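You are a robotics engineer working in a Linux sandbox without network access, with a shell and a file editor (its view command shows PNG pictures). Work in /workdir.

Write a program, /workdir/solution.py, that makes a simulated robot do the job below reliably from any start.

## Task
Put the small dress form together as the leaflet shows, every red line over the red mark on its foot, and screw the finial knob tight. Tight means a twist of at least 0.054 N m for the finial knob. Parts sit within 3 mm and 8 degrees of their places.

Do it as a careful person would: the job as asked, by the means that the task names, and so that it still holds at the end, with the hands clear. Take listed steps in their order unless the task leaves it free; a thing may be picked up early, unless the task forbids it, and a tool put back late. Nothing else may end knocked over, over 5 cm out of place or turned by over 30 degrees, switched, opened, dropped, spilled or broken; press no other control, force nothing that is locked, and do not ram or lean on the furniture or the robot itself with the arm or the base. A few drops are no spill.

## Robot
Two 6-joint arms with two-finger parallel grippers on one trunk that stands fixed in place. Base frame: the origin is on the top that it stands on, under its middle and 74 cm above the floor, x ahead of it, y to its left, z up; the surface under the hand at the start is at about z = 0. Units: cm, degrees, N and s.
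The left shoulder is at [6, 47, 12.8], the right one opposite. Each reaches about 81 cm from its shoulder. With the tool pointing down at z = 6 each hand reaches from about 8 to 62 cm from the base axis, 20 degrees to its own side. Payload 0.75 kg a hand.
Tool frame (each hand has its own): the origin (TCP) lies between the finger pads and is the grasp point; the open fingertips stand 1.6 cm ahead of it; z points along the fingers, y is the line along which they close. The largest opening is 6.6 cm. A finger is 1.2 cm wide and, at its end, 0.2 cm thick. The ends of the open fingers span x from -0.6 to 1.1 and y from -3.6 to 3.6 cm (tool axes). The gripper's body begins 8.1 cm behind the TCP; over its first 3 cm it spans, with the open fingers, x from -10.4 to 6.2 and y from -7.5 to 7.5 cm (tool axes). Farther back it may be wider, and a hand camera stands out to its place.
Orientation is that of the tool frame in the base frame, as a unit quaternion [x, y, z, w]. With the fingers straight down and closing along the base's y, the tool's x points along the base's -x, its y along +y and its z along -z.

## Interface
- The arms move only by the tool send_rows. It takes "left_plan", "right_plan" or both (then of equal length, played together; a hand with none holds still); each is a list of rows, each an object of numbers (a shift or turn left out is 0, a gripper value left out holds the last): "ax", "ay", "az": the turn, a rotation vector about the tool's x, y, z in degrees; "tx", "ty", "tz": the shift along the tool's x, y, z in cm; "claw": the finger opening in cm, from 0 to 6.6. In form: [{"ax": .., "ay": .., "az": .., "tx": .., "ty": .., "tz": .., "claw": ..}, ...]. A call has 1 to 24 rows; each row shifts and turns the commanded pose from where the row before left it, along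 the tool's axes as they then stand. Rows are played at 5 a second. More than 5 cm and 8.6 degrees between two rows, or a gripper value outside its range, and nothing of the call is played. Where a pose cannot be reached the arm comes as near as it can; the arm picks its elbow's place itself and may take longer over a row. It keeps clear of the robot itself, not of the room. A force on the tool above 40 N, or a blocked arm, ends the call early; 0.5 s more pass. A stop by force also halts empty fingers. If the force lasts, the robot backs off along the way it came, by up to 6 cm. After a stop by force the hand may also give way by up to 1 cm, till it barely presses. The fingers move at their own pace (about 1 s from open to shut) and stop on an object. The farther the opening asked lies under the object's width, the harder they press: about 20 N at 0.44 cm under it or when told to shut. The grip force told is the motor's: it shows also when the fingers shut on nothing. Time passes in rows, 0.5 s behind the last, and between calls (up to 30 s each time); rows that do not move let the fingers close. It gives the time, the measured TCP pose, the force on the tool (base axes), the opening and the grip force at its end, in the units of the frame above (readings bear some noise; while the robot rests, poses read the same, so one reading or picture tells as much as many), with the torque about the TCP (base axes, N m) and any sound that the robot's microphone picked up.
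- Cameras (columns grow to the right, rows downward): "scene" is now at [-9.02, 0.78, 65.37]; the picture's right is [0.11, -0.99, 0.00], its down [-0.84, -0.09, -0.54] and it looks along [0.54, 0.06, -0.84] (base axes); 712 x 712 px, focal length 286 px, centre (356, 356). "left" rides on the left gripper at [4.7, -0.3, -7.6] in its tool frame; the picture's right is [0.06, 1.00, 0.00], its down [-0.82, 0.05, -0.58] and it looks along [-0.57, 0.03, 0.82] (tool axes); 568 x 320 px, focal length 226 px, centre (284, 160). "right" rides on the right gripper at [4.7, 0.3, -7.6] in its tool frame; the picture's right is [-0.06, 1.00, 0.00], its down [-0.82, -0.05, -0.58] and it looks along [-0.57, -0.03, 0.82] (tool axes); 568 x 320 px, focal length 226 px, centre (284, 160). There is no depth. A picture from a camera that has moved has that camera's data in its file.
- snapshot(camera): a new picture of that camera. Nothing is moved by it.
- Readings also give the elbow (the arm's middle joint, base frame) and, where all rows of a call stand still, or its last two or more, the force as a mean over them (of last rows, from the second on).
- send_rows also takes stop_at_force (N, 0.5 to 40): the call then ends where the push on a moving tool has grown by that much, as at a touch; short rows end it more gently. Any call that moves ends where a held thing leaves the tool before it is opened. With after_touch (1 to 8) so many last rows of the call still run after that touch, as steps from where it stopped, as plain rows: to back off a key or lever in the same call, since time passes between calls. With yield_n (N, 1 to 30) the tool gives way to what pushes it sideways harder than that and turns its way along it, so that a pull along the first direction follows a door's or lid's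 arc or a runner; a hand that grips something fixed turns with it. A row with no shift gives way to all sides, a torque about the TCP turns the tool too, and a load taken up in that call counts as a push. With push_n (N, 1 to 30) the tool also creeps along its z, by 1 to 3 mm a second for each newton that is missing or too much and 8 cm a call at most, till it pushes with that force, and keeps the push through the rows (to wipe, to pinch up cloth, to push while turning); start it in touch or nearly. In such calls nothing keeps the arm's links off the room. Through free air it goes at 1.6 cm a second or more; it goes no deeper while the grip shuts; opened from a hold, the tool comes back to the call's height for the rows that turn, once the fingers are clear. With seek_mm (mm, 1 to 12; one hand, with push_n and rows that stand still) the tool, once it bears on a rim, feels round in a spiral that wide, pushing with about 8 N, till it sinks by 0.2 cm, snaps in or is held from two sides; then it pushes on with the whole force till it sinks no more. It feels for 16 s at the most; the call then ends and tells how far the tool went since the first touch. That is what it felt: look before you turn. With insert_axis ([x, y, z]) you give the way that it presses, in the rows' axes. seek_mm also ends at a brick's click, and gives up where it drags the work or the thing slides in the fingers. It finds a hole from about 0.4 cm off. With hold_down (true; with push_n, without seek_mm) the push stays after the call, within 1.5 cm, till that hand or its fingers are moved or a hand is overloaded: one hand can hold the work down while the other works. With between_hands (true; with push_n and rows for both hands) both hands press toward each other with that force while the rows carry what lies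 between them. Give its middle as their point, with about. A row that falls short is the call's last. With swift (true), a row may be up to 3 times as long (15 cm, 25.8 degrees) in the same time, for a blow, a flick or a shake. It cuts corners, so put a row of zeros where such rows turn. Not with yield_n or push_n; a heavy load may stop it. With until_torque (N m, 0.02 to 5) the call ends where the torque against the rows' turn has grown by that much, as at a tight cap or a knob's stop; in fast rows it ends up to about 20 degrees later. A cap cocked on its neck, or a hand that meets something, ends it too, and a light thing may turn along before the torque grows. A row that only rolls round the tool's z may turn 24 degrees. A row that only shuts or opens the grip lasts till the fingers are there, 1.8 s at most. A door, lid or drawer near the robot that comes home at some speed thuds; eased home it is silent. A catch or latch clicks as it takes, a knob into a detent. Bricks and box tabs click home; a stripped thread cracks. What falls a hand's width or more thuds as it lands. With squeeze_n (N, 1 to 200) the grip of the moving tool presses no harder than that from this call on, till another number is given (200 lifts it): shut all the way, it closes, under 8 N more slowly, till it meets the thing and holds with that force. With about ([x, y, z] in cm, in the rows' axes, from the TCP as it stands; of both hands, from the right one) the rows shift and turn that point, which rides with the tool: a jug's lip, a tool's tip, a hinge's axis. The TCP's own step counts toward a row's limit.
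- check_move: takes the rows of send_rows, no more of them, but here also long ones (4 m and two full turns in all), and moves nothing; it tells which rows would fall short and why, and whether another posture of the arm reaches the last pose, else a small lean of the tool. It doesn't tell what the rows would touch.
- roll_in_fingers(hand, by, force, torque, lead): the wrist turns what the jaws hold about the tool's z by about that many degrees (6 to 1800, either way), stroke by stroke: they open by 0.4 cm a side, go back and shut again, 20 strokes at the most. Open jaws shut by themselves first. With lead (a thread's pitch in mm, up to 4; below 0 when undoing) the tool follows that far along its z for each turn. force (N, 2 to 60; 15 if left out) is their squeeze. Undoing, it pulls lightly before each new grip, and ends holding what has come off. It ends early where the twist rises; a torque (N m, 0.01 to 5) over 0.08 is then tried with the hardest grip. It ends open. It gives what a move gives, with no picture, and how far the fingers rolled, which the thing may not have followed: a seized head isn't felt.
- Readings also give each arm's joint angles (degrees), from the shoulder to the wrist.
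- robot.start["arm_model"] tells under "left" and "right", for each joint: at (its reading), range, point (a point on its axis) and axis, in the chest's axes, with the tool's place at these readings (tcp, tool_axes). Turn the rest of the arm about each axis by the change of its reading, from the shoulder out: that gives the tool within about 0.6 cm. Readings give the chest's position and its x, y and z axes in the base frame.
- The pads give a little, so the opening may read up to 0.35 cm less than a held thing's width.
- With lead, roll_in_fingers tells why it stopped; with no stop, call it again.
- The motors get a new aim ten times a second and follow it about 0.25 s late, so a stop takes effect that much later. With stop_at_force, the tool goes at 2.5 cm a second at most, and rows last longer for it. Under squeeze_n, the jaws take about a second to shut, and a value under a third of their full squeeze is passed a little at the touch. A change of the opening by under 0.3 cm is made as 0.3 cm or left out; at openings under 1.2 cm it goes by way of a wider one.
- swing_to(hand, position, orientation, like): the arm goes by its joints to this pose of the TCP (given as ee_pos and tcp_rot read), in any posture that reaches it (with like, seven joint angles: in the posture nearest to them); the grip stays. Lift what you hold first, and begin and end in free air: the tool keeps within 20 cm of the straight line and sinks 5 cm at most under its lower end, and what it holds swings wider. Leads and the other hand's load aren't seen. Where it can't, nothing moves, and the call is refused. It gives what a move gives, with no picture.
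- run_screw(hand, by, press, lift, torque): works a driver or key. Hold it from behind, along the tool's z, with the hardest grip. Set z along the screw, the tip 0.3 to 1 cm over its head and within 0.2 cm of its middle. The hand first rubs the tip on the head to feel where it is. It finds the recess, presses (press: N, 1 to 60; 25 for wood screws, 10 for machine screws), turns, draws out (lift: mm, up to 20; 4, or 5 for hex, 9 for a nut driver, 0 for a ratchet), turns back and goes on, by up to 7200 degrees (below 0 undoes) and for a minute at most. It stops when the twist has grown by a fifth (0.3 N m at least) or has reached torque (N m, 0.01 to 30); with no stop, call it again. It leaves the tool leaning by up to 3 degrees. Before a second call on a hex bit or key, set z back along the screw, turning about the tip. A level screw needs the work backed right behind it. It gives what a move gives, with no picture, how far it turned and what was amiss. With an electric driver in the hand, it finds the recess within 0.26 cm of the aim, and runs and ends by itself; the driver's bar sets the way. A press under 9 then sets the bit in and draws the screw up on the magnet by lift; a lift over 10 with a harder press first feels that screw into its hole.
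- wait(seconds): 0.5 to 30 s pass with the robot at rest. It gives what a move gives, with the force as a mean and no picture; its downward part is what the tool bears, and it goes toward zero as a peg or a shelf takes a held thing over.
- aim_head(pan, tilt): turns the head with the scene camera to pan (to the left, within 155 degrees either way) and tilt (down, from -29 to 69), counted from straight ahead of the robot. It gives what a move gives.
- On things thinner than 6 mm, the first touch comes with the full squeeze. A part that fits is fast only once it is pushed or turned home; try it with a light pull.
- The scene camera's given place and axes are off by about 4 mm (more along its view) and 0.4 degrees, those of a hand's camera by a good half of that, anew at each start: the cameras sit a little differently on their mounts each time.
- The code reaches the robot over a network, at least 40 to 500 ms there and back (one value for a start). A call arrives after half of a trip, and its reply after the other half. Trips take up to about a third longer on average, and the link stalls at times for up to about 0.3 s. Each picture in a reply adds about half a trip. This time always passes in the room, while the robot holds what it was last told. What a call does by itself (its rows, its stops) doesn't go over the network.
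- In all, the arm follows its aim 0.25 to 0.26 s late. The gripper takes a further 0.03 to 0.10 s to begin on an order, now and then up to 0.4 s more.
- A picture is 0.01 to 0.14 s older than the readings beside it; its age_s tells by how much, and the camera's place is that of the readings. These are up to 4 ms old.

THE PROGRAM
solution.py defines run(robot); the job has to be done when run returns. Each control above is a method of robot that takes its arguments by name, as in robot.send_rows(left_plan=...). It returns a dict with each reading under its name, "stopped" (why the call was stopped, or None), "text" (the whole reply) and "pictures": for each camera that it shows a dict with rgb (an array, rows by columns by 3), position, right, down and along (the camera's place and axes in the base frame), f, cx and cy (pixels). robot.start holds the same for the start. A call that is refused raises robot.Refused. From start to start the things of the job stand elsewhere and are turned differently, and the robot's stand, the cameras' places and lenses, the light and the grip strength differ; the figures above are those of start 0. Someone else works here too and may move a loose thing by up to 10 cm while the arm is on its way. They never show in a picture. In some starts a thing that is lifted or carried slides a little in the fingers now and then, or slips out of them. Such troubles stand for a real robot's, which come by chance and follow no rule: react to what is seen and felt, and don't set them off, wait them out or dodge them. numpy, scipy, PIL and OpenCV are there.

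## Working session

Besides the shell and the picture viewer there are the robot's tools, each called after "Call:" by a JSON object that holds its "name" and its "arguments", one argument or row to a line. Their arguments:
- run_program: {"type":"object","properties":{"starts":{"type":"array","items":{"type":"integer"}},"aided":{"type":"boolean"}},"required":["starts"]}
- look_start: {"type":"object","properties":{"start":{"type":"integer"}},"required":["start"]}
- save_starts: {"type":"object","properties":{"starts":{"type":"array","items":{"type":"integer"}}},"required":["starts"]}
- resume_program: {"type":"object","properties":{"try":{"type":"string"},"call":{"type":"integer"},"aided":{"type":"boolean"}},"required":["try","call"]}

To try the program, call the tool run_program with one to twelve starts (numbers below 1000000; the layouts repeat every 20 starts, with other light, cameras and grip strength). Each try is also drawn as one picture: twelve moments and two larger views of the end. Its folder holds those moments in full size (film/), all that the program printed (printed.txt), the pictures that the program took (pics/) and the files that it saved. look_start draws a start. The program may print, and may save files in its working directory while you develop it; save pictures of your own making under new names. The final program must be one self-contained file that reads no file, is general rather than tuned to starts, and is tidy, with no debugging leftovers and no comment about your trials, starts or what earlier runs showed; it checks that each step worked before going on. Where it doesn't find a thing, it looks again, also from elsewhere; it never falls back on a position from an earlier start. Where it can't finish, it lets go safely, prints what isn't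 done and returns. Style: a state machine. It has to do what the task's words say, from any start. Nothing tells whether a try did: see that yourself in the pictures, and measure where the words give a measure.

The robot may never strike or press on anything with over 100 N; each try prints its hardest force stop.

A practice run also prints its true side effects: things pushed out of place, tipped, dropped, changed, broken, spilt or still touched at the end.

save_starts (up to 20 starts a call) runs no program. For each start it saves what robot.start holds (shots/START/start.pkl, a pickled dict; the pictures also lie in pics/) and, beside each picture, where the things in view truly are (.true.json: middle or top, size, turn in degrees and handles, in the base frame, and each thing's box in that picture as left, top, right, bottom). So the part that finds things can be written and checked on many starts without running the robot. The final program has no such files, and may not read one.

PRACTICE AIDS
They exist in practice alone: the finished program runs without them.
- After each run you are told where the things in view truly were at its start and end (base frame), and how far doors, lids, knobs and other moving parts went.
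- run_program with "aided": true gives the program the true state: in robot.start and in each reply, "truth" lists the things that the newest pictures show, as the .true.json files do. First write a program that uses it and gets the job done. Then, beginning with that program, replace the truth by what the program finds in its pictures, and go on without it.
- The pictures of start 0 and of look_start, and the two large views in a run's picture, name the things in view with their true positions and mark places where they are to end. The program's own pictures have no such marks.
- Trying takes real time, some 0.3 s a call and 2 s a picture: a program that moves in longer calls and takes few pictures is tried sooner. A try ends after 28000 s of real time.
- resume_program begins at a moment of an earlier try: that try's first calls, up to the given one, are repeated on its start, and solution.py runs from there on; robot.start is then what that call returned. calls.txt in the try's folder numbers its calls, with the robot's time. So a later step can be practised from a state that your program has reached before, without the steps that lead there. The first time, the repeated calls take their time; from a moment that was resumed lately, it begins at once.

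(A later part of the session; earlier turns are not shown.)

```bash
cd /workdir && ls && wc -l src/*.py && cat runs/018_start54/trace.txt | head -150
```

```text
build.sh
dev
pics
runs
shots
solution.py
src
start0
    99 src/a_geometry.py
   175 src/b_shape.py
   208 src/c_view.py
    78 src/d_kinematics.py
   112 src/e_belief.py
   224 src/f_parts.py
   180 src/g_arm.py
   336 src/h_rig.py
   202 src/i_search.py
   225 src/k_plans.py
   675 src/m_job.py
  2514 total
[10 12s] WAKE -> SURVEY  cpu 0.9
[11 12s] SURVEY -> CHOOSE  cpu 3.2
[11 12s] CHOOSE -> EXAMINE  cpu 0.0
  [14] close-up nothing
[14 24s] EXAMINE -> CHOOSE  cpu 0.9
[14 24s] CHOOSE -> EXAMINE  cpu 0.0
  [16] close-up nothing
[16 30s] EXAMINE -> CHOOSE  cpu 0.9
[16 30s] CHOOSE -> EXAMINE  cpu 0.0
  [19] l close-up hip share 0.04 lead 0.03 red 0.00 tilt 178
  [21] l close-up hip share 0.03 lead 0.01 red 0.00 tilt 0
  [23] l close-up shoulder share 0.04 lead 0.05 red 0.00 tilt 117
[23 49s] EXAMINE -> CHOOSE  cpu 3.5
[23 49s] CHOOSE -> EXAMINE  cpu 0.0
  [25] close-up nothing
[25 55s] EXAMINE -> CHOOSE  cpu 0.8
[25 55s] CHOOSE -> EXAMINE  cpu 0.0
  [27] l close-up hem cage share 0.66 lead 0.44 red 0.00 tilt 1
[27 60s] EXAMINE -> CHOOSE  cpu 0.9
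[27 60s] CHOOSE -> EXAMINE  cpu 0.0
  [31] r close-up foot share 0.76 lead 0.47 red 0.30 tilt 0
[31 72s] EXAMINE -> CHOOSE  cpu 1.3
[31 72s] CHOOSE -> EXAMINE  cpu 0.0
  [33] r close-up column share 0.82 lead 1.81 red 0.00 tilt 0
[33 77s] EXAMINE -> CHOOSE  cpu 0.7
[33 77s] CHOOSE -> EXAMINE  cpu 0.0
  [35] r close-up shoulder share 0.63 lead 0.24 red 0.07 tilt 0
[35 82s] EXAMINE -> CHOOSE  cpu 1.1
[35 82s] CHOOSE -> EXAMINE  cpu 0.0
  [37] r close-up knob share 0.87 lead 0.26 red 0.00 tilt 0
[37 86s] EXAMINE -> CHOOSE  cpu 0.7
[37 86s] CHOOSE -> SURVEY  cpu 0.0
[39 92s] SURVEY -> CHOOSE  cpu 1.5
[39 92s] CHOOSE -> EXAMINE  cpu 0.0
  [42] close-up nothing
[42 100s] EXAMINE -> CHOOSE  cpu 0.6
[42 100s] CHOOSE -> EXAMINE  cpu 0.0
  [44] l close-up waist share 0.19 lead 0.20 red 0.00 tilt 132
  [46] close-up nothing
[46 108s] EXAMINE -> CHOOSE  cpu 1.5
[46 108s] CHOOSE -> EXAMINE  cpu 0.0
  [48] l close-up hip share 0.02 lead 0.07 red 0.00 tilt 95
  [50] l close-up hip share 0.03 lead 0.27 red 0.00 tilt 87
  [52] l close-up hip share 0.02 lead 0.02 red 0.00 tilt 0
[52 124s] EXAMINE -> CHOOSE  cpu 2.6
[52 124s] CHOOSE -> EXAMINE  cpu 0.0
  [54] l close-up waist share 0.07 lead 0.06 red 0.00 tilt 0
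  [57] close-up nothing
[57 138s] EXAMINE -> CHOOSE  cpu 1.2
[57 138s] CHOOSE -> SURVEY  cpu 0.0
[60 146s] SURVEY -> SWEEP  cpu 0.3
[62 151s] SWEEP -> CHOOSE  cpu 1.3
[62 151s] CHOOSE -> EXAMINE  cpu 0.0
  [64] l close-up bust share 0.75 lead 0.41 red 0.00 tilt 0
[64 157s] EXAMINE -> CHOOSE  cpu 1.0
[64 157s] CHOOSE -> EXAMINE  cpu 0.0
  [69] r close-up hip share 0.75 lead 0.25 red 0.00 tilt 1
[69 171s] EXAMINE -> CHOOSE  cpu 0.6
[69 171s] CHOOSE -> SURVEY  cpu 0.0
[72 179s] SURVEY -> CHOOSE  cpu 0.8
[72 179s] CHOOSE -> EXAMINE  cpu 0.0
  [75] l close-up waist share 0.05 lead 0.01 red 0.00 tilt 144
  [77] close-up nothing
[77 190s] EXAMINE -> CHOOSE  cpu 0.7
[77 190s] CHOOSE -> EXAMINE  cpu 0.0
  [80] l close-up waist share 0.02 lead 0.02 red 0.00 tilt 0
  [82] l close-up waist share 0.05 lead 0.02 red 0.00 tilt 174
  [84] l close-up waist share 0.02 lead 0.02 red 0.00 tilt 142
[84 208s] EXAMINE -> CHOOSE  cpu 1.2
[84 208s] CHOOSE -> SURVEY  cpu 0.0
[86 213s] SURVEY -> CHOOSE  cpu 0.7
[86 213s] CHOOSE -> EXAMINE  cpu 0.0
  [89] l close-up waist share 0.06 lead 0.13 red 0.00 tilt 144
  [91] close-up nothing
[91 224s] EXAMINE -> CHOOSE  cpu 0.7
[91 224s] CHOOSE -> EXAMINE  cpu 0.0
  [94] l close-up waist share 0.03 lead 0.00 red 0.00 tilt 0
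  [96] l close-up waist share 0.04 lead 0.35 red 0.00 tilt 153
  [98] l close-up waist share 0.03 lead 0.00 red 0.00 tilt 141
[98 242s] EXAMINE -> CHOOSE  cpu 1.2
[98 242s] CHOOSE -> SURVEY  cpu 0.0
[100 247s] SURVEY -> SWEEP  cpu 0.3
[102 250s] SWEEP -> CHOOSE  cpu 0.4
[102 250s] CHOOSE -> EXAMINE  cpu 0.0
  [104] close-up nothing
[104 256s] EXAMINE -> CHOOSE  cpu 0.3
[104 256s] CHOOSE -> EXAMINE  cpu 0.0
  [106] l close-up waist share 0.11 lead 0.00 red 0.00 tilt 150
  [108] close-up nothing
[108 263s] EXAMINE -> CHOOSE  cpu 0.6
[108 263s] CHOOSE -> SURVEY  cpu 0.0
[111 270s] SURVEY -> CHOOSE  cpu 0.7
[111 270s] CHOOSE -> EXAMINE  cpu 0.0
  [114] l close-up waist share 0.10 lead 0.11 red 0.00 tilt 0
  [116] l close-up waist share 0.09 lead 0.02 red 0.00 tilt 0
  [118] l close-up waist share 0.10 lead 0.04 red 0.00 tilt 0
[118 281s] EXAMINE -> CHOOSE  cpu 1.2
[118 281s] CHOOSE -> EXAMINE  cpu 0.0
  [120] l close-up waist share 0.02 lead 0.03 red 0.00 tilt 142
  [122] l close-up waist share 0.04 lead 0.09 red 0.00 tilt 147
  [124] l close-up waist share 0.03 lead 0.01 red 0.00 tilt 140
[124 296s] EXAMINE -> CHOOSE  cpu 1.2
[124 296s] CHOOSE -> SURVEY  cpu 0.0
[126 301s] SURVEY -> CHOOSE  cpu 0.7
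[126 301s] CHOOSE -> EXAMINE  cpu 0.0
  [128] close-up nothing
[128 305s] EXAMINE -> CHOOSE  cpu 0.3
[128 305s] CHOOSE -> EXAMINE  cpu 0.0
  [131] l close-up waist share 0.07 lead 0.12 red 0.00 tilt 105
  [133] close-up nothing
[133 317s] EXAMINE -> CHOOSE  cpu 0.7
Not done: these parts are not fitted or not tight: foot, column, hem cage, hip, waist, bust, shoulder, neck, knob
```

```bash
cd /workdir && cat src/m_job.py
```

```text
# ----------------------------------------------------------------------------
# The job
# ----------------------------------------------------------------------------

ON_BOARD = spread((0.3, 0.3, 0.02), (0.2, 0.2, 4))
SEATED = spread((0.03, 0.03, 0.02), (0.2, 0.2, 2.5))
SLID = spread((0.15, 0.03, 0.15), (1.0, 4.0, 2.0))
PEG_PLAY = 3.9  # degrees by which a part can turn on its peg, either way
TWIST = 0.13  # N m beyond free running: 0.054 is asked, and the reading includes the wrist's friction
THREAD_LEAD = 0.1
STROKE = 160  # the wrist turns the knob from minus this angle to plus it
LIGHT_SQUEEZE = 8  # N; the fingers then slip round the knob before its thread is strained
SECTIONS = ("hip", "waist", "bust", "shoulder")
MOST_SETBACKS = 8  # on the way to any one part's place
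MOST_SEARCHES = 8
MOST_STROKES = 12
HEAD_AIMS = ((0, 55), (12, 48), (-12, 62))
SWEEP_SPOTS = [(x, y, 1) for x in (-12, -32, 12, 32) for y in (16, -10)]  # in the board's frame


class State(Enum):
    WAKE, SURVEY, SWEEP, EXAMINE, CHECK_FORM, CHOOSE, REACH, GRASP, SLIDE, SET_DOWN, READ_SOCKET, ALIGN, \
        INSERT, RELEASE, SCREW, TIGHTEN, INSPECT, STRAIGHTEN, RECOVER, LEAVE, DONE = range(21)


class Job:
    """Each state is a method that gives the next state. Trouble in any of them leads to RECOVER."""

    def __init__(self, robot):
        self.rig = Rig(robot)
        self.belief = self.rig.belief
        self.builder = self.site = self.move = None
        self.awake = self.form_in_doubt = self.straight = False
        self.setbacks = self.searches = self.sweeps = self.tries = self.strokes = self.straightenings = 0
        self.free_twists = []

    def run(self):
        state = State.WAKE
        while state is not State.DONE:
            state = self.step(state)
        self.report()

    def step(self, state):
        try:
            return getattr(self, state.name.lower())()
        except Trouble as trouble:
            print(f"{state.name}: {trouble}")
            return State.RECOVER

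    def report(self):
        undone = [name for name in ORDER if name not in self.rig.built]
        if undone:
            print("Not done: these parts are not fitted or not tight:", ", ".join(undone))
        elif not self.straight:
            print("Not done: the red lines were not seen to stand over the foot's mark.")
        else:
            print("Done: the form is put together and its knob is tight.")

    # Getting about

    def go(self, arm, goal, speed=3.5):
        """Goes over the loose parts, and down only once they are seen where they were."""
        rig = self.rig
        if norm((tool_at(arm.side, goal) - tool_at(arm.side, arm.joints))[:2, 3]) > 5:
            over = rig.raised(arm, goal)
            for stop in (rig.raised(arm, arm.joints), over):
                if abs(stop - arm.joints).max() > 0.5:
                    arm.travel(stop, speed)
            if over is goal:
                return
            self.watch(arm)
        arm.travel(goal, speed)

    def watch(self, arm):
        rig, known = self.rig, set(self.rig.found)
        unseen = rig.check_places(rig.look("scene"), rig.loose) - set(rig.built)
        if any(norm((self.belief.place(name) - arm.tool)[:2, 3]) < 20 for name in unseen):
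            rig.check_places(rig.look(arm.side), unseen)
        if known - rig.found:
            raise Trouble(f"the {min(known - rig.found)} is not where it was")

    def park(self, *arms):
        for arm in arms:
            if abs(arm.joints - PARKED[arm.side]).max() > 3:
                self.go(arm, PARKED[arm.side])
            if not arm.held and arm.opening < FULL_OPENING - 0.3:
                arm.claw(FULL_OPENING)

    def look_from_above(self, target, cost=None):
        """A picture of target by the nearer free hand, which keeps over the loose parts."""
        rig = self.rig
        for arm in sorted(rig.arms.values(), key=lambda arm: norm(SHOULDERS[arm.side] - target)):
            parked = PARKED[rig.other(arm).side]
            viewpoint = None if arm.held else rig.viewpoint(arm, target, (40, 50, 60), (23, 26, 29), cost, parked,
                                                            rig.safe_height() - 0.5)
            if viewpoint is not None:
                self.park(rig.other(arm))
                self.go(arm, viewpoint)
                return rig.look(arm.side)
        return None

    def looks_round(self, name, count):
        """Pictures of a part from different sides; a section is seen on its broad side first."""
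        place, used = self.belief.place(name), []

        def cost(azimuth):
            aside = abs(wrap(azimuth - bearing(place[:3, 1]), 180)) * (name in SECTIONS)
            return aside / 25 + sum(3 * (abs(wrap(azimuth - other)) < 55) for other in used)

        for _ in range(count):
            view = self.look_from_above(carry(place, KIT[name].middle), cost)
            if view is None:
                return
            used.append(bearing(self.belief.place(view.camera)[:3, 2]))
            yield view

    def beside_joint(self, name, tool):
        """Where the other hand can watch a part go on the form, with the builder's tool at this pose."""
        rig, part = self.rig, KIT[name]
        joint = carry(seat_of(rig, name), UP * (part.sink + part.mouth))
        closing, past_finger = bearing(tool[:3, 1]), 40 * (part.pinches[0].sides == ROUND)
        viewpoint = rig.viewpoint(rig.other(self.builder), joint, (14, 24, 34), (16, 19, 22), lambda azimuth:
                                  abs(abs(wrap(azimuth - closing, 180)) - past_finger) / 40,
                                  self.builder.joints_to(tool))
        if viewpoint is None:
            raise Trouble("the other hand finds no view of the form")
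        return viewpoint

    def stand_over_form(self):
        """Brings the builder's empty hand over the knob, and the other hand to watch it."""
        arm = self.builder
        top = carry(self.belief.place("knob"), UP * (KIT["knob"].shape.height + 2 + FINGERTIP[2]))
        if norm(arm.tool[:3, 3] - top) > 7:
            tool = shift(*top) @ pointing(bearing(top - SHOULDERS[arm.side]), 0)
            viewpoint = self.beside_joint("knob", tool @ shift(z=4))
            self.park(self.rig.other(arm))
            self.go(arm, arm.joints_to(tool))
            self.go(self.rig.other(arm), viewpoint)

    # Handling

    def holding(self, target):
        """The tool's pose at which the held part is at target."""
        return target @ inverse(self.belief.values[self.move.name])

    def astray(self, name):
        """A part's step from its seat, in its carrier's frame."""
        part = KIT[name]
        return offset(self.belief.place(name, part.carrier), shift(z=part.seat))

    def jostled(self, degrees=1):
        """Allows for the form's having shifted within its play."""
        self.belief.loosen("foot", spread((0.03, 0.03, 0), (0, 0, 0.5)))
        for name in self.rig.built[1:]:
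            self.belief.loosen(name, spread((0.015, 0.015, 0), (0, 0, degrees)))

    def measure_joint(self, view):
        """Measures the moved part and the top of the form; tells whether both were seen."""
        seen = [self.rig.measure(view, name, 0.4) for name in (self.move.name, *self.rig.built[:-3:-1])]
        return seen[0] and any(seen[1:])

    def look_at_joint(self, arm):
        return self.measure_joint(self.rig.look(arm.side))

    def fitted(self, name):
        self.rig.built.append(name)
        self.setbacks = 0

    def in_hand(self, slid=SLID):
        """Measures the carried part anew; tells whether it is seen between the fingers."""
        arm = self.move.arm
        self.belief.loosen(arm.held, slid)
        return self.rig.measure(self.rig.look(arm.side), arm.held, 0.4)

    def let_go(self, parent, place, doubt):
        arm, name = self.move.arm, self.move.name
        arm.claw(self.move.pinch.width + FINGER_ROOM)
        arm.held = None
        self.belief.reset(name, place, doubt, parent)
        arm.straight(arm.tool @ shift(z=-BACK_OFF))

    # States: finding the things

    def wake(self):
        rig = self.rig
        for arm in rig.arms.values():
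            measured = rig.measure_fingers(arm.side)
            arm.drive(arm.paced(np.linspace(arm.joints, PARKED[arm.side], 30), 3.5))
            if not measured:
                rig.measure_fingers(arm.side)
        board_seen = False
        for pan, tilt in HEAD_AIMS:
            rig.call("aim_head", pan=pan, tilt=tilt)
            view = rig.look("scene")
            board_seen = rig.find_board(view)
            if board_seen and rig.find_leaflet(view):
                break
        if not board_seen:
            raise Trouble("the work board is not seen")
        for arm in rig.arms.values():
            for inward in (0, 12, 24):
                if arm.side not in rig.aligned:
                    if inward:
                        arm.travel(PARKED[arm.side] + (inward * np.sign(PARKED[arm.side][0]), 0, 0, 0, 10, 0))
                    rig.look(arm.side)
        if len(rig.aligned) < 2:
            raise Trouble("a hand's camera does not make out the board's grid")
        self.awake = True
        return State.SURVEY

    def survey(self):
        """Looks for the missing parts with the head, the arms out of the way."""
        rig = self.rig
        self.searches += 1
        if self.searches > MOST_SEARCHES:
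            print("SURVEY: not found:", ", ".join(rig.missing))
            return State.LEAVE
        self.park(*rig.arms.values())
        view = rig.look("scene")
        rig.check_places(view, rig.loose)
        if rig.missing and (self.searches % 3 == 0 or not rig.sight(view)):
            return State.SWEEP
        return State.CHOOSE

    def sweep(self):
        """Looks for the missing parts with the hands, over one piece of the table after another."""
        for _ in SWEEP_SPOTS:
            self.sweeps += 1
            view = self.look_from_above(carry(self.belief.place("board"), SWEEP_SPOTS[self.sweeps % len(SWEEP_SPOTS)]))
            if view and self.rig.sight(view):
                return State.CHOOSE
        self.searches += 2
        return State.SURVEY

    def examine(self):
        """Looks closely at a part that was seen from afar: which it is, how it lies, where its front is."""
        rig, belief = self.rig, self.belief
        name = max(rig.rough, key=lambda name: belief.place(name)[1, 3])
        best = 0.5
        for count, view in enumerate(self.looks_round(name, 3)):
            middle = carry(belief.place(name, "board"), KIT[name].middle)
            matches = Search(rig, view, rig.found - {name}).close_up({name, *rig.rough, *rig.missing}, middle)
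            if not matches:
                break
            match = matches[0]
            lead = match.rating - max((other.rating for other in matches if match.differs(other)), default=0)
            clearness = match.fit.share(*SURFACE_KINDS) + min(lead, 0.3) - 0.1
            if clearness > best:
                best = clearness
                if match.name != name:
                    if match.name in rig.rough:
                        rig.note(name, belief.values[match.name], spread(1, 9))
                    else:
                        rig.forget(name)
                name = match.name
                rig.note(name, match.start, match.doubt)
                rig.take_in(view, name, match.fit)
                if lead > (0.2 if name in SECTIONS else 0.1) and best > 0.65 and (count or not oddness(match.start)):
                    break
        if best == 0.5:
            rig.forget(name)
        rig.rough.discard(name)
        return State.CHOOSE

    def check_form(self):
        """After a mishap, finds out how much of the form still stands."""
        rig = self.rig
        standing = [name for name in ORDER[1:] if name in rig.found and self.belief.parents[name] in KIT]
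        self.belief.loosen("foot", spread((0.2, 0.2, 0), (0, 0, 2)))
        self.jostled(2)
        for name in reversed(standing):
            if any(rig.measure(view, name, 0.4) for view in self.looks_round(name, 2)):
                break
            rig.forget(name)
            del rig.built[ORDER.index(name):]
        self.form_in_doubt = False
        return State.CHOOSE

    # States: moving the parts

    def choose(self):
        rig = self.rig
        held = self.move and self.move.arm.held
        if rig.rough and not held:
            return State.EXAMINE
        if rig.missing:
            return State.SURVEY
        self.searches = 0
        if self.form_in_doubt:
            return State.CHECK_FORM
        if held:
            self.tries += 1
            if self.move.fits and self.tries < 5:
                return State.READ_SOCKET if held == "neck" else State.ALIGN
            self.move = plan_set_down(rig, self.move, self.site)
            return State.SET_DOWN
        if rig.built == ORDER:
            return State.INSPECT
        if self.belief.parents["knob"] == "neck":
            self.stand_over_form()
            return State.SCREW
        if not rig.built:
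            if self.site is None:
                self.builder, self.site = choose_site(rig)
            for name in ORDER[1:]:
                if crowds(rig, name, self.site[None, :3, 3])[0]:
                    self.move = plan_move(rig, name, self.builder, self.site, clear_only=True)
                    return State.REACH
            away = offset(self.belief.place("foot"), self.site)
            if norm(away[:3]) > 1.2 or norm(away[3:]) > 20:
                self.move = plan_slide(rig, self.builder, self.site)
                return State.REACH
            self.fitted("foot")
        self.move = plan_move(rig, ORDER[len(rig.built)], self.builder, self.site)
        return State.REACH

    def reach(self):
        rig, arm, name = self.rig, self.move.arm, self.move.name
        self.park(rig.other(arm))
        arm.claw(self.move.pinch.width + FINGER_ROOM)
        self.go(arm, arm.joints_to(self.belief.place(name) @ self.move.grip @ shift(z=-BACK_OFF)))
        self.belief.loosen(name, spread((0.1, 0.1, 0), (0, 0, 1)))
        if not rig.measure(rig.look(arm.side), name):
            rig.forget(name)
            raise Trouble(f"the {name} is not where it was")
        return State.GRASP

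    def grasp(self):
        rig, belief, move = self.rig, self.belief, self.move
        arm, name = move.arm, move.name
        near = belief.place(name) @ move.grip @ shift(z=-1.4)
        arm.straight(near)
        arm.settle(near, (0.15, 0.3, 1.5))
        if not rig.measure(rig.look(arm.side), name, 0.4):
            rig.forget(name)
            raise Trouble(f"the {name} is not between the fingers")
        tool = belief.place(name) @ move.grip
        arm.straight(tool)
        arm.settle(tool, (0.1, 0.1, 1.0), tries=4)
        arm.claw(0)
        if abs(arm.opening - move.pinch.width) > 0.4:
            rig.forget(name)
            raise Trouble(f"the fingers did not shut on the {name}")
< truncated lines 344-350 >
... == "foot":
            return State.SLIDE
        arm.straight(shift(z=3) @ arm.tool)
        if move.fits:
            self.relabel(inverse(seat_of(rig, name)) @ move.target)
        if not self.in_hand(SLID / 4):
            raise Trouble(f"the {name} has not come up with the hand")
        if not move.fits:
            return State.SET_DOWN
        return State.READ_SOCKET if name == "neck" else State.ALIGN

    def relabel(self, variant):
        """Turns the held part's frame so that it goes on its seat as it would have as that variant."""
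        self.belief.values[self.move.name] = self.belief.values[self.move.name] @ turn(2, -yaw_of(variant))

    def set_down(self):
        arm, target = self.move.arm, self.move.target
        self.go(arm, arm.joints_to(self.holding(shift(z=2) @ target)), 2.5)
        if not self.in_hand() and not self.in_hand(9 * SLID) and not self.tries:
            raise Trouble(f"the {arm.held} has slid in the fingers")
        near = self.holding(shift(z=0.6) @ target)
        arm.straight(near)
        arm.settle(near, (0.3, 0.12, 1.5))
        arm.straight(self.holding(shift(z=-0.05) @ target), learn=False)
        return self.leave_on_board()

    def slide(self):
        arm = self.move.arm
        goal = self.holding(shift(z=0.15) @ self.move.target)
        arm.straight(goal, 0.8, learn=False)
        arm.straight(shift(*-arm.miss(goal)[:2]) @ goal, 0.8, learn=False)
        arm.drive([arm.joints], learn=False)
        return self.leave_on_board()

    def leave_on_board(self):
        rig, arm, name, target = self.rig, self.move.arm, self.move.name, self.move.target
        place = self.belief.place(name)
        place[2, 3] = target[2, 3]
        if tilt_of(target) < 1:
            place = levelled(place)
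        self.let_go("board", inverse(self.belief.place("board")) @ place, ON_BOARD)
        if not rig.measure(rig.look(arm.side), name):
            rig.forget(name)
            raise Trouble(f"the {name} has not stayed where it was put")
        return State.CHOOSE

    def read_socket(self):
        """Shows the neck's underside to the other hand's camera, for the turn of its socket."""
        rig, belief, arm = self.rig, self.belief, self.move.arm
        eye = rig.other(arm)
        for x, y, z, tilt in itertools.product((26, 34), (0, 8), (24, 30), (55, 45)):
            spot = np.array([x, y * np.sign(SHOULDERS[arm.side][1]), z])
            facing = bearing(SHOULDERS[eye.side] - spot)
            joints = arm.joints_to(shift(*spot) @ pointing(facing, tilt) @ shift(*-FINGERTIP))
            if joint_margin(joints) < 2 or rig.clearance(arm, joints) < TRAVEL_MARGIN:
                continue
            viewpoint = rig.viewpoint(eye, spot, (0, 8, 16), (15, 17), lambda azimuth:
                                      abs(wrap(azimuth - facing - 180)) / 20, joints)
            if viewpoint is not None:
                break
        else:
            raise Trouble("the neck cannot be shown to the other hand")
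        self.go(arm, joints, 2.5)
        self.go(eye, viewpoint)
        self.in_hand()
        view = rig.look(eye.side)
        held, shape = belief.values["neck"], KIT["neck"].shape
        expected, covariance = belief.expect("neck", view.camera)
        covariance += np.pad(36 * np.outer(expected[:3, 2], expected[:3, 2]), (3, 0))
        fits = [view.fit(shape, expected @ turn(2, angle), covariance) for angle in range(0, 90, 10)]
        fit = max(fits, key=lambda fit: fit.share(CREASE) if fit else 0)
        if fit is None or fit.share(CREASE) < 0.5:
            raise Trouble("the neck's socket cannot be made out")
        belief.values["neck"] = held @ turn(2, yaw_of(inverse(expected) @ fit.pose))
        belief.loosen("neck", spread(0, (0, 0, 10)))
        rig.take_in(view, "neck", fit)
        seat = seat_of(rig, "neck")
        sight = unit((seat[:3, 3] - SHOULDERS[eye.side]) * (1, 1, 0))

        def cost(variant):
            tool = self.holding(seat @ variant)
            return 4 / max(joint_margin(arm.joints_to(tool)), 0.1) - abs(tool[:3, 1] @ sight)

        self.relabel(min((turn(2, 90 * k) for k in range(4)), key=cost))
        self.park(eye)
        return State.ALIGN

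    def hover(self, gap):
        name = self.move.name
        return self.holding(seat_of(self.rig, name) @ shift(z=KIT[name].sink + gap))

    def backwards(self, view, name):
        """Whether a section's red line is on the other side than it was taken to be."""
        expected, covariance = self.belief.expect(name, view.camera)
        fits = [view.fit(KIT[name].shape, expected @ turn(2, angle), covariance + spread(0.1, 1)) for angle in (0, 180)]
        front, back = (fit.red_mark if fit else 0 for fit in fits)
        return back > front + 0.12

    def align(self):
        rig, belief, arm, name = self.rig, self.belief, self.move.arm, self.move.name
        part, eye = KIT[name], rig.other(arm)
        viewpoint = self.beside_joint(name, self.hover(0.5))
        self.go(arm, arm.joints_to(self.hover(HOVER + part.mouth)), 2.5)
        self.go(eye, viewpoint)
        belief.loosen(name, SLID)
        self.look_at_joint(arm)
        view = rig.look(eye.side)
        if name in SECTIONS and self.backwards(view, name):
            self.relabel(turn(2, 180))
            self.move.fits = False
            raise Trouble(f"the {name} is held back to front")
        if not self.measure_joint(view):
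            raise Trouble(f"the {name} and the form are not seen as expected")
        arm.straight(self.hover(0.5))
        mouth = carry(belief.values[name], UP * part.mouth)
        for _ in range(4):
            arm.settle(self.hover(0.35), (0.07, 0.2, 0.9), mouth, tries=4)
            self.look_at_joint(arm)
            self.look_at_joint(eye)
            mouth = carry(belief.values[name], UP * part.mouth)
            miss = arm.miss(self.hover(0.35), mouth)
            if norm(miss[:2]) < 0.09 and abs(miss[2]) < 0.3 and norm(miss[3:]) < 1.3:
                break
        return State.INSERT

    def insert(self):
        arm, name = self.move.arm, self.move.name
        part, eye = KIT[name], self.rig.other(arm)
        mouth = carry(self.belief.values[name], UP * part.mouth)
        for depth in (0.35, 0.7, part.sink - 0.05):
            arm.straight(self.hover(-depth), 0.4, learn=False)
            if arm.miss(self.hover(-depth), mouth)[2] > 0.25:
                break
        self.belief.loosen(name, SLID)
        self.jostled()
        self.look_at_joint(eye)
        if self.astray(name)[2] > part.sink - (0.2 if name == "knob" else 0.5):
            arm.straight(self.hover(0.6), learn=False)
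            self.tries += 1
            if self.tries > 1:
                raise Trouble(f"the {name} does not go on")
            return State.ALIGN
        return State.SCREW if name == "knob" else State.RELEASE

    def release(self):
        rig, arm, name = self.rig, self.move.arm, self.move.name
        part = KIT[name]
        self.let_go(part.carrier, shift(z=part.seat), SEATED + spread((0, 0, 0.3), 1))
        self.jostled()
        self.look_at_joint(arm)
        seen = self.look_at_joint(rig.other(arm))
        astray = self.astray(name)
        if not seen or abs(astray[:3]).max() > 0.15 or abs(astray[3:5]).max() > 2:
            raise Trouble(f"the {name} is not seated")
        self.belief.insist(name, part.carrier, shift(z=part.seat), SEATED)
        self.fitted(name)
        return State.CHOOSE

    # States: the knob and the red lines

    def take_round(self, name, height, angle, squeeze):
        """Takes a part of the form from above, with the wrist's axis on the form's."""
        arm, eye = self.builder, self.rig.other(self.builder)
        arm.roll(angle, 23)
        self.look_at_joint(eye)
        self.look_at_joint(arm)
        tips = UP * FINGERTIP[2]
        tool = shift(*carry(self.belief.place(name), UP * height)) @ pointing(bearing(arm.tool[:3, 1]) - 90, 0)
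        tool = tool @ shift(*-tips)
        if norm(arm.miss(tool, tips)[:3]) > 1:
            arm.straight(tool)
        arm.settle(tool, (0.1, 0.15, 1.2), tips, tries=4)
        arm.claw(0, squeeze)

    def take_knob(self, angle, squeeze):
        arm, pinch = self.builder, KIT["knob"].pinches[0]
        self.take_round("knob", pinch.height - pinch.depth + 0.05, angle, squeeze)
        if abs(arm.opening - pinch.width) > 0.25:
            raise Trouble("the fingers did not shut on the knob")

    def free_knob(self):
        arm = self.builder
        arm.claw(KIT["knob"].pinches[0].width + FINGER_ROOM)
        self.belief.loosen("knob", spread((0.01, 0.01, 0.03), (0.3, 0.3, 0)))
        self.jostled(2)

    def extra_twist(self):
        """By how much the wrist's twist at rest is over that of the running knob."""
        arm = self.builder
        return np.mean([arm.roll(arm.command[5], 1) for _ in range(4)]) - np.mean(self.free_twists or [0.03])

    def screw(self):
        """One stroke of running the knob down its stud."""
        arm, belief = self.builder, self.belief
        self.strokes += 1
        if self.strokes > MOST_STROKES:
            self.strokes -= 2
            raise Trouble("the knob does not get tight")
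        if arm.held:
            self.strokes = 0
            belief.reset("knob", shift(z=belief.place("knob", "neck")[2, 3]), spread((0.03, 0.03, 0.08), 1), "neck")
            arm.held = None
            arm.roll(min(arm.joints[5] + 60, STROKE), 10)
        else:
            self.take_knob(-STROKE, LIGHT_SQUEEZE)
            while arm.command[5] < STROKE - 1:
                near = self.astray("knob")[2] < 0.2
                step = min(40 if near else 107, STROKE - arm.command[5])
                twist = arm.roll(arm.command[5] + step, 8 if near else 18)
                belief.values["knob"] = shift(z=-THREAD_LEAD * step / 360) @ belief.values["knob"]
                if twist > np.mean(self.free_twists or [0.03]) + 0.04 and self.extra_twist() > 0.04:
                    return State.TIGHTEN
                self.free_twists.append(twist)
        self.free_knob()
        return State.SCREW

    def tighten(self):
        arm = self.builder
        for squeeze in (18, 24, 30):
            self.free_knob()
            self.take_knob(min(arm.command[5], STROKE - 48), squeeze)
            for _ in range(12):
                twist = arm.roll(arm.command[5] + 4, 1)
                if twist > TWIST and self.extra_twist() > TWIST:
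                    self.free_knob()
                    self.fitted("knob")
                    return State.INSPECT
        return State.SCREW

    def twisted(self, name):
        """By how many degrees a part of the form is turned from the foot's mark."""
        return wrap(yaw_of(self.belief.place(name, "foot")), 360 / KIT[name].symmetry)

    def look_over(self, arm):
        """Measures the form from the foot up; gives the parts that were seen."""
        view = self.rig.look(arm.side)
        return {name for name in self.rig.built if self.rig.measure(view, name, 0.4)}

    def inspect(self):
        rig, eye = self.rig, self.rig.other(self.builder)
        front = bearing(self.belief.place("foot")[:3, 1])
        viewpoint = rig.viewpoint(eye, carry(self.belief.place("waist"), UP), (24, 34, 14), (23, 26, 20),
                                  lambda azimuth: abs(wrap(azimuth - front, 180)) / 40)
        if viewpoint is None:
            raise Trouble("the other hand finds no view of the form")
        self.go(eye, viewpoint)
        self.jostled(2)
        if not self.look_over(eye) >= set(SECTIONS):
            raise Trouble("the form is not seen as expected")
        worst = max(abs(self.twisted(name)) for name in ("hem cage", *SECTIONS))
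        self.straight = worst < 7.5
        if worst > PEG_PLAY + 1 and self.straightenings < 3:
            return State.STRAIGHTEN
        return State.LEAVE

    def straighten(self):
        """Turns the shoulders to and fro, so that each section below is drawn over the foot's mark."""
        arm, eye, belief = self.builder, self.rig.other(self.builder), self.belief
        self.straightenings += 1
        self.straight = False
        self.stand_over_form()
        arm.claw(FULL_OPENING)
        across = bearing(arm.tool[:3, 1]) - bearing(belief.place("shoulder")[:3, 1])
        self.take_round("shoulder", 0.6, 15 + wrap(arm.joints[5] + across - 15, 180), 12)
        if abs(arm.opening - 4.8) > 0.4:
            raise Trouble("the fingers did not shut on the shoulders")
        for k, name in enumerate(SECTIONS[1:], 2):
            for _ in range(3):
                wanted = -self.twisted(name)
                if abs(wanted) < 1.5:
                    break
                steps = {upper: np.sign(wanted) * PEG_PLAY - self.astray(upper)[5] for upper in SECTIONS[k:]}
                steps[name] = wanted
                arm.roll(arm.command[5] - sum(steps.values()), 3)
                for upper, step in steps.items():
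                    belief.values[upper] = belief.values[upper] @ turn(2, step)
                self.jostled(3)
                self.look_over(eye)
        arm.claw(FULL_OPENING)
        arm.straight(shift(z=5.5) @ arm.tool)
        return State.INSPECT

    # States: mishaps and the end

    def withdraw(self, arm):
        """Takes a hand back from where it works. It keeps only what it carries."""
        if arm.held and (arm.held == "foot" or arm.opening < self.move.pinch.width - 0.45):
            self.rig.forget(arm.held)
            arm.held = None
        if not arm.held and arm.opening < FULL_OPENING - 0.3:
            arm.claw(max(arm.opening, 2) + FINGER_ROOM)
        if self.rig.clearance(arm, arm.joints) < TRAVEL_MARGIN:
            tool = shift(z=3) @ arm.tool if arm.held else arm.tool @ shift(z=-BACK_OFF)
            if joint_margin(arm.joints_to(tool)) > -6:
                arm.straight(tool, learn=False)

    def recover(self):
        self.setbacks += 1
        if self.setbacks > MOST_SETBACKS:
            return State.LEAVE if self.setbacks <= MOST_SETBACKS + 3 else State.DONE
        if not self.awake:
            return State.WAKE
        self.rig.call("wait", seconds=1)
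        for arm in self.rig.arms.values():
            self.withdraw(arm)
            if arm.held and not self.in_hand(9 * SLID):
                self.move.fits = False
        self.form_in_doubt = bool(self.rig.built)
        return State.SURVEY

    def leave(self):
        """Puts down what is still carried, and takes both hands clear."""
        self.setbacks = max(self.setbacks, MOST_SETBACKS)
        if self.awake:
            for arm in self.rig.arms.values():
                self.withdraw(arm)
                if arm.held:
                    self.tries += 1
                    self.move = plan_set_down(self.rig, self.move, self.site)
                    self.set_down()
            self.park(*self.rig.arms.values())
        return State.DONE


def run(robot):
    Job(robot).run()
```

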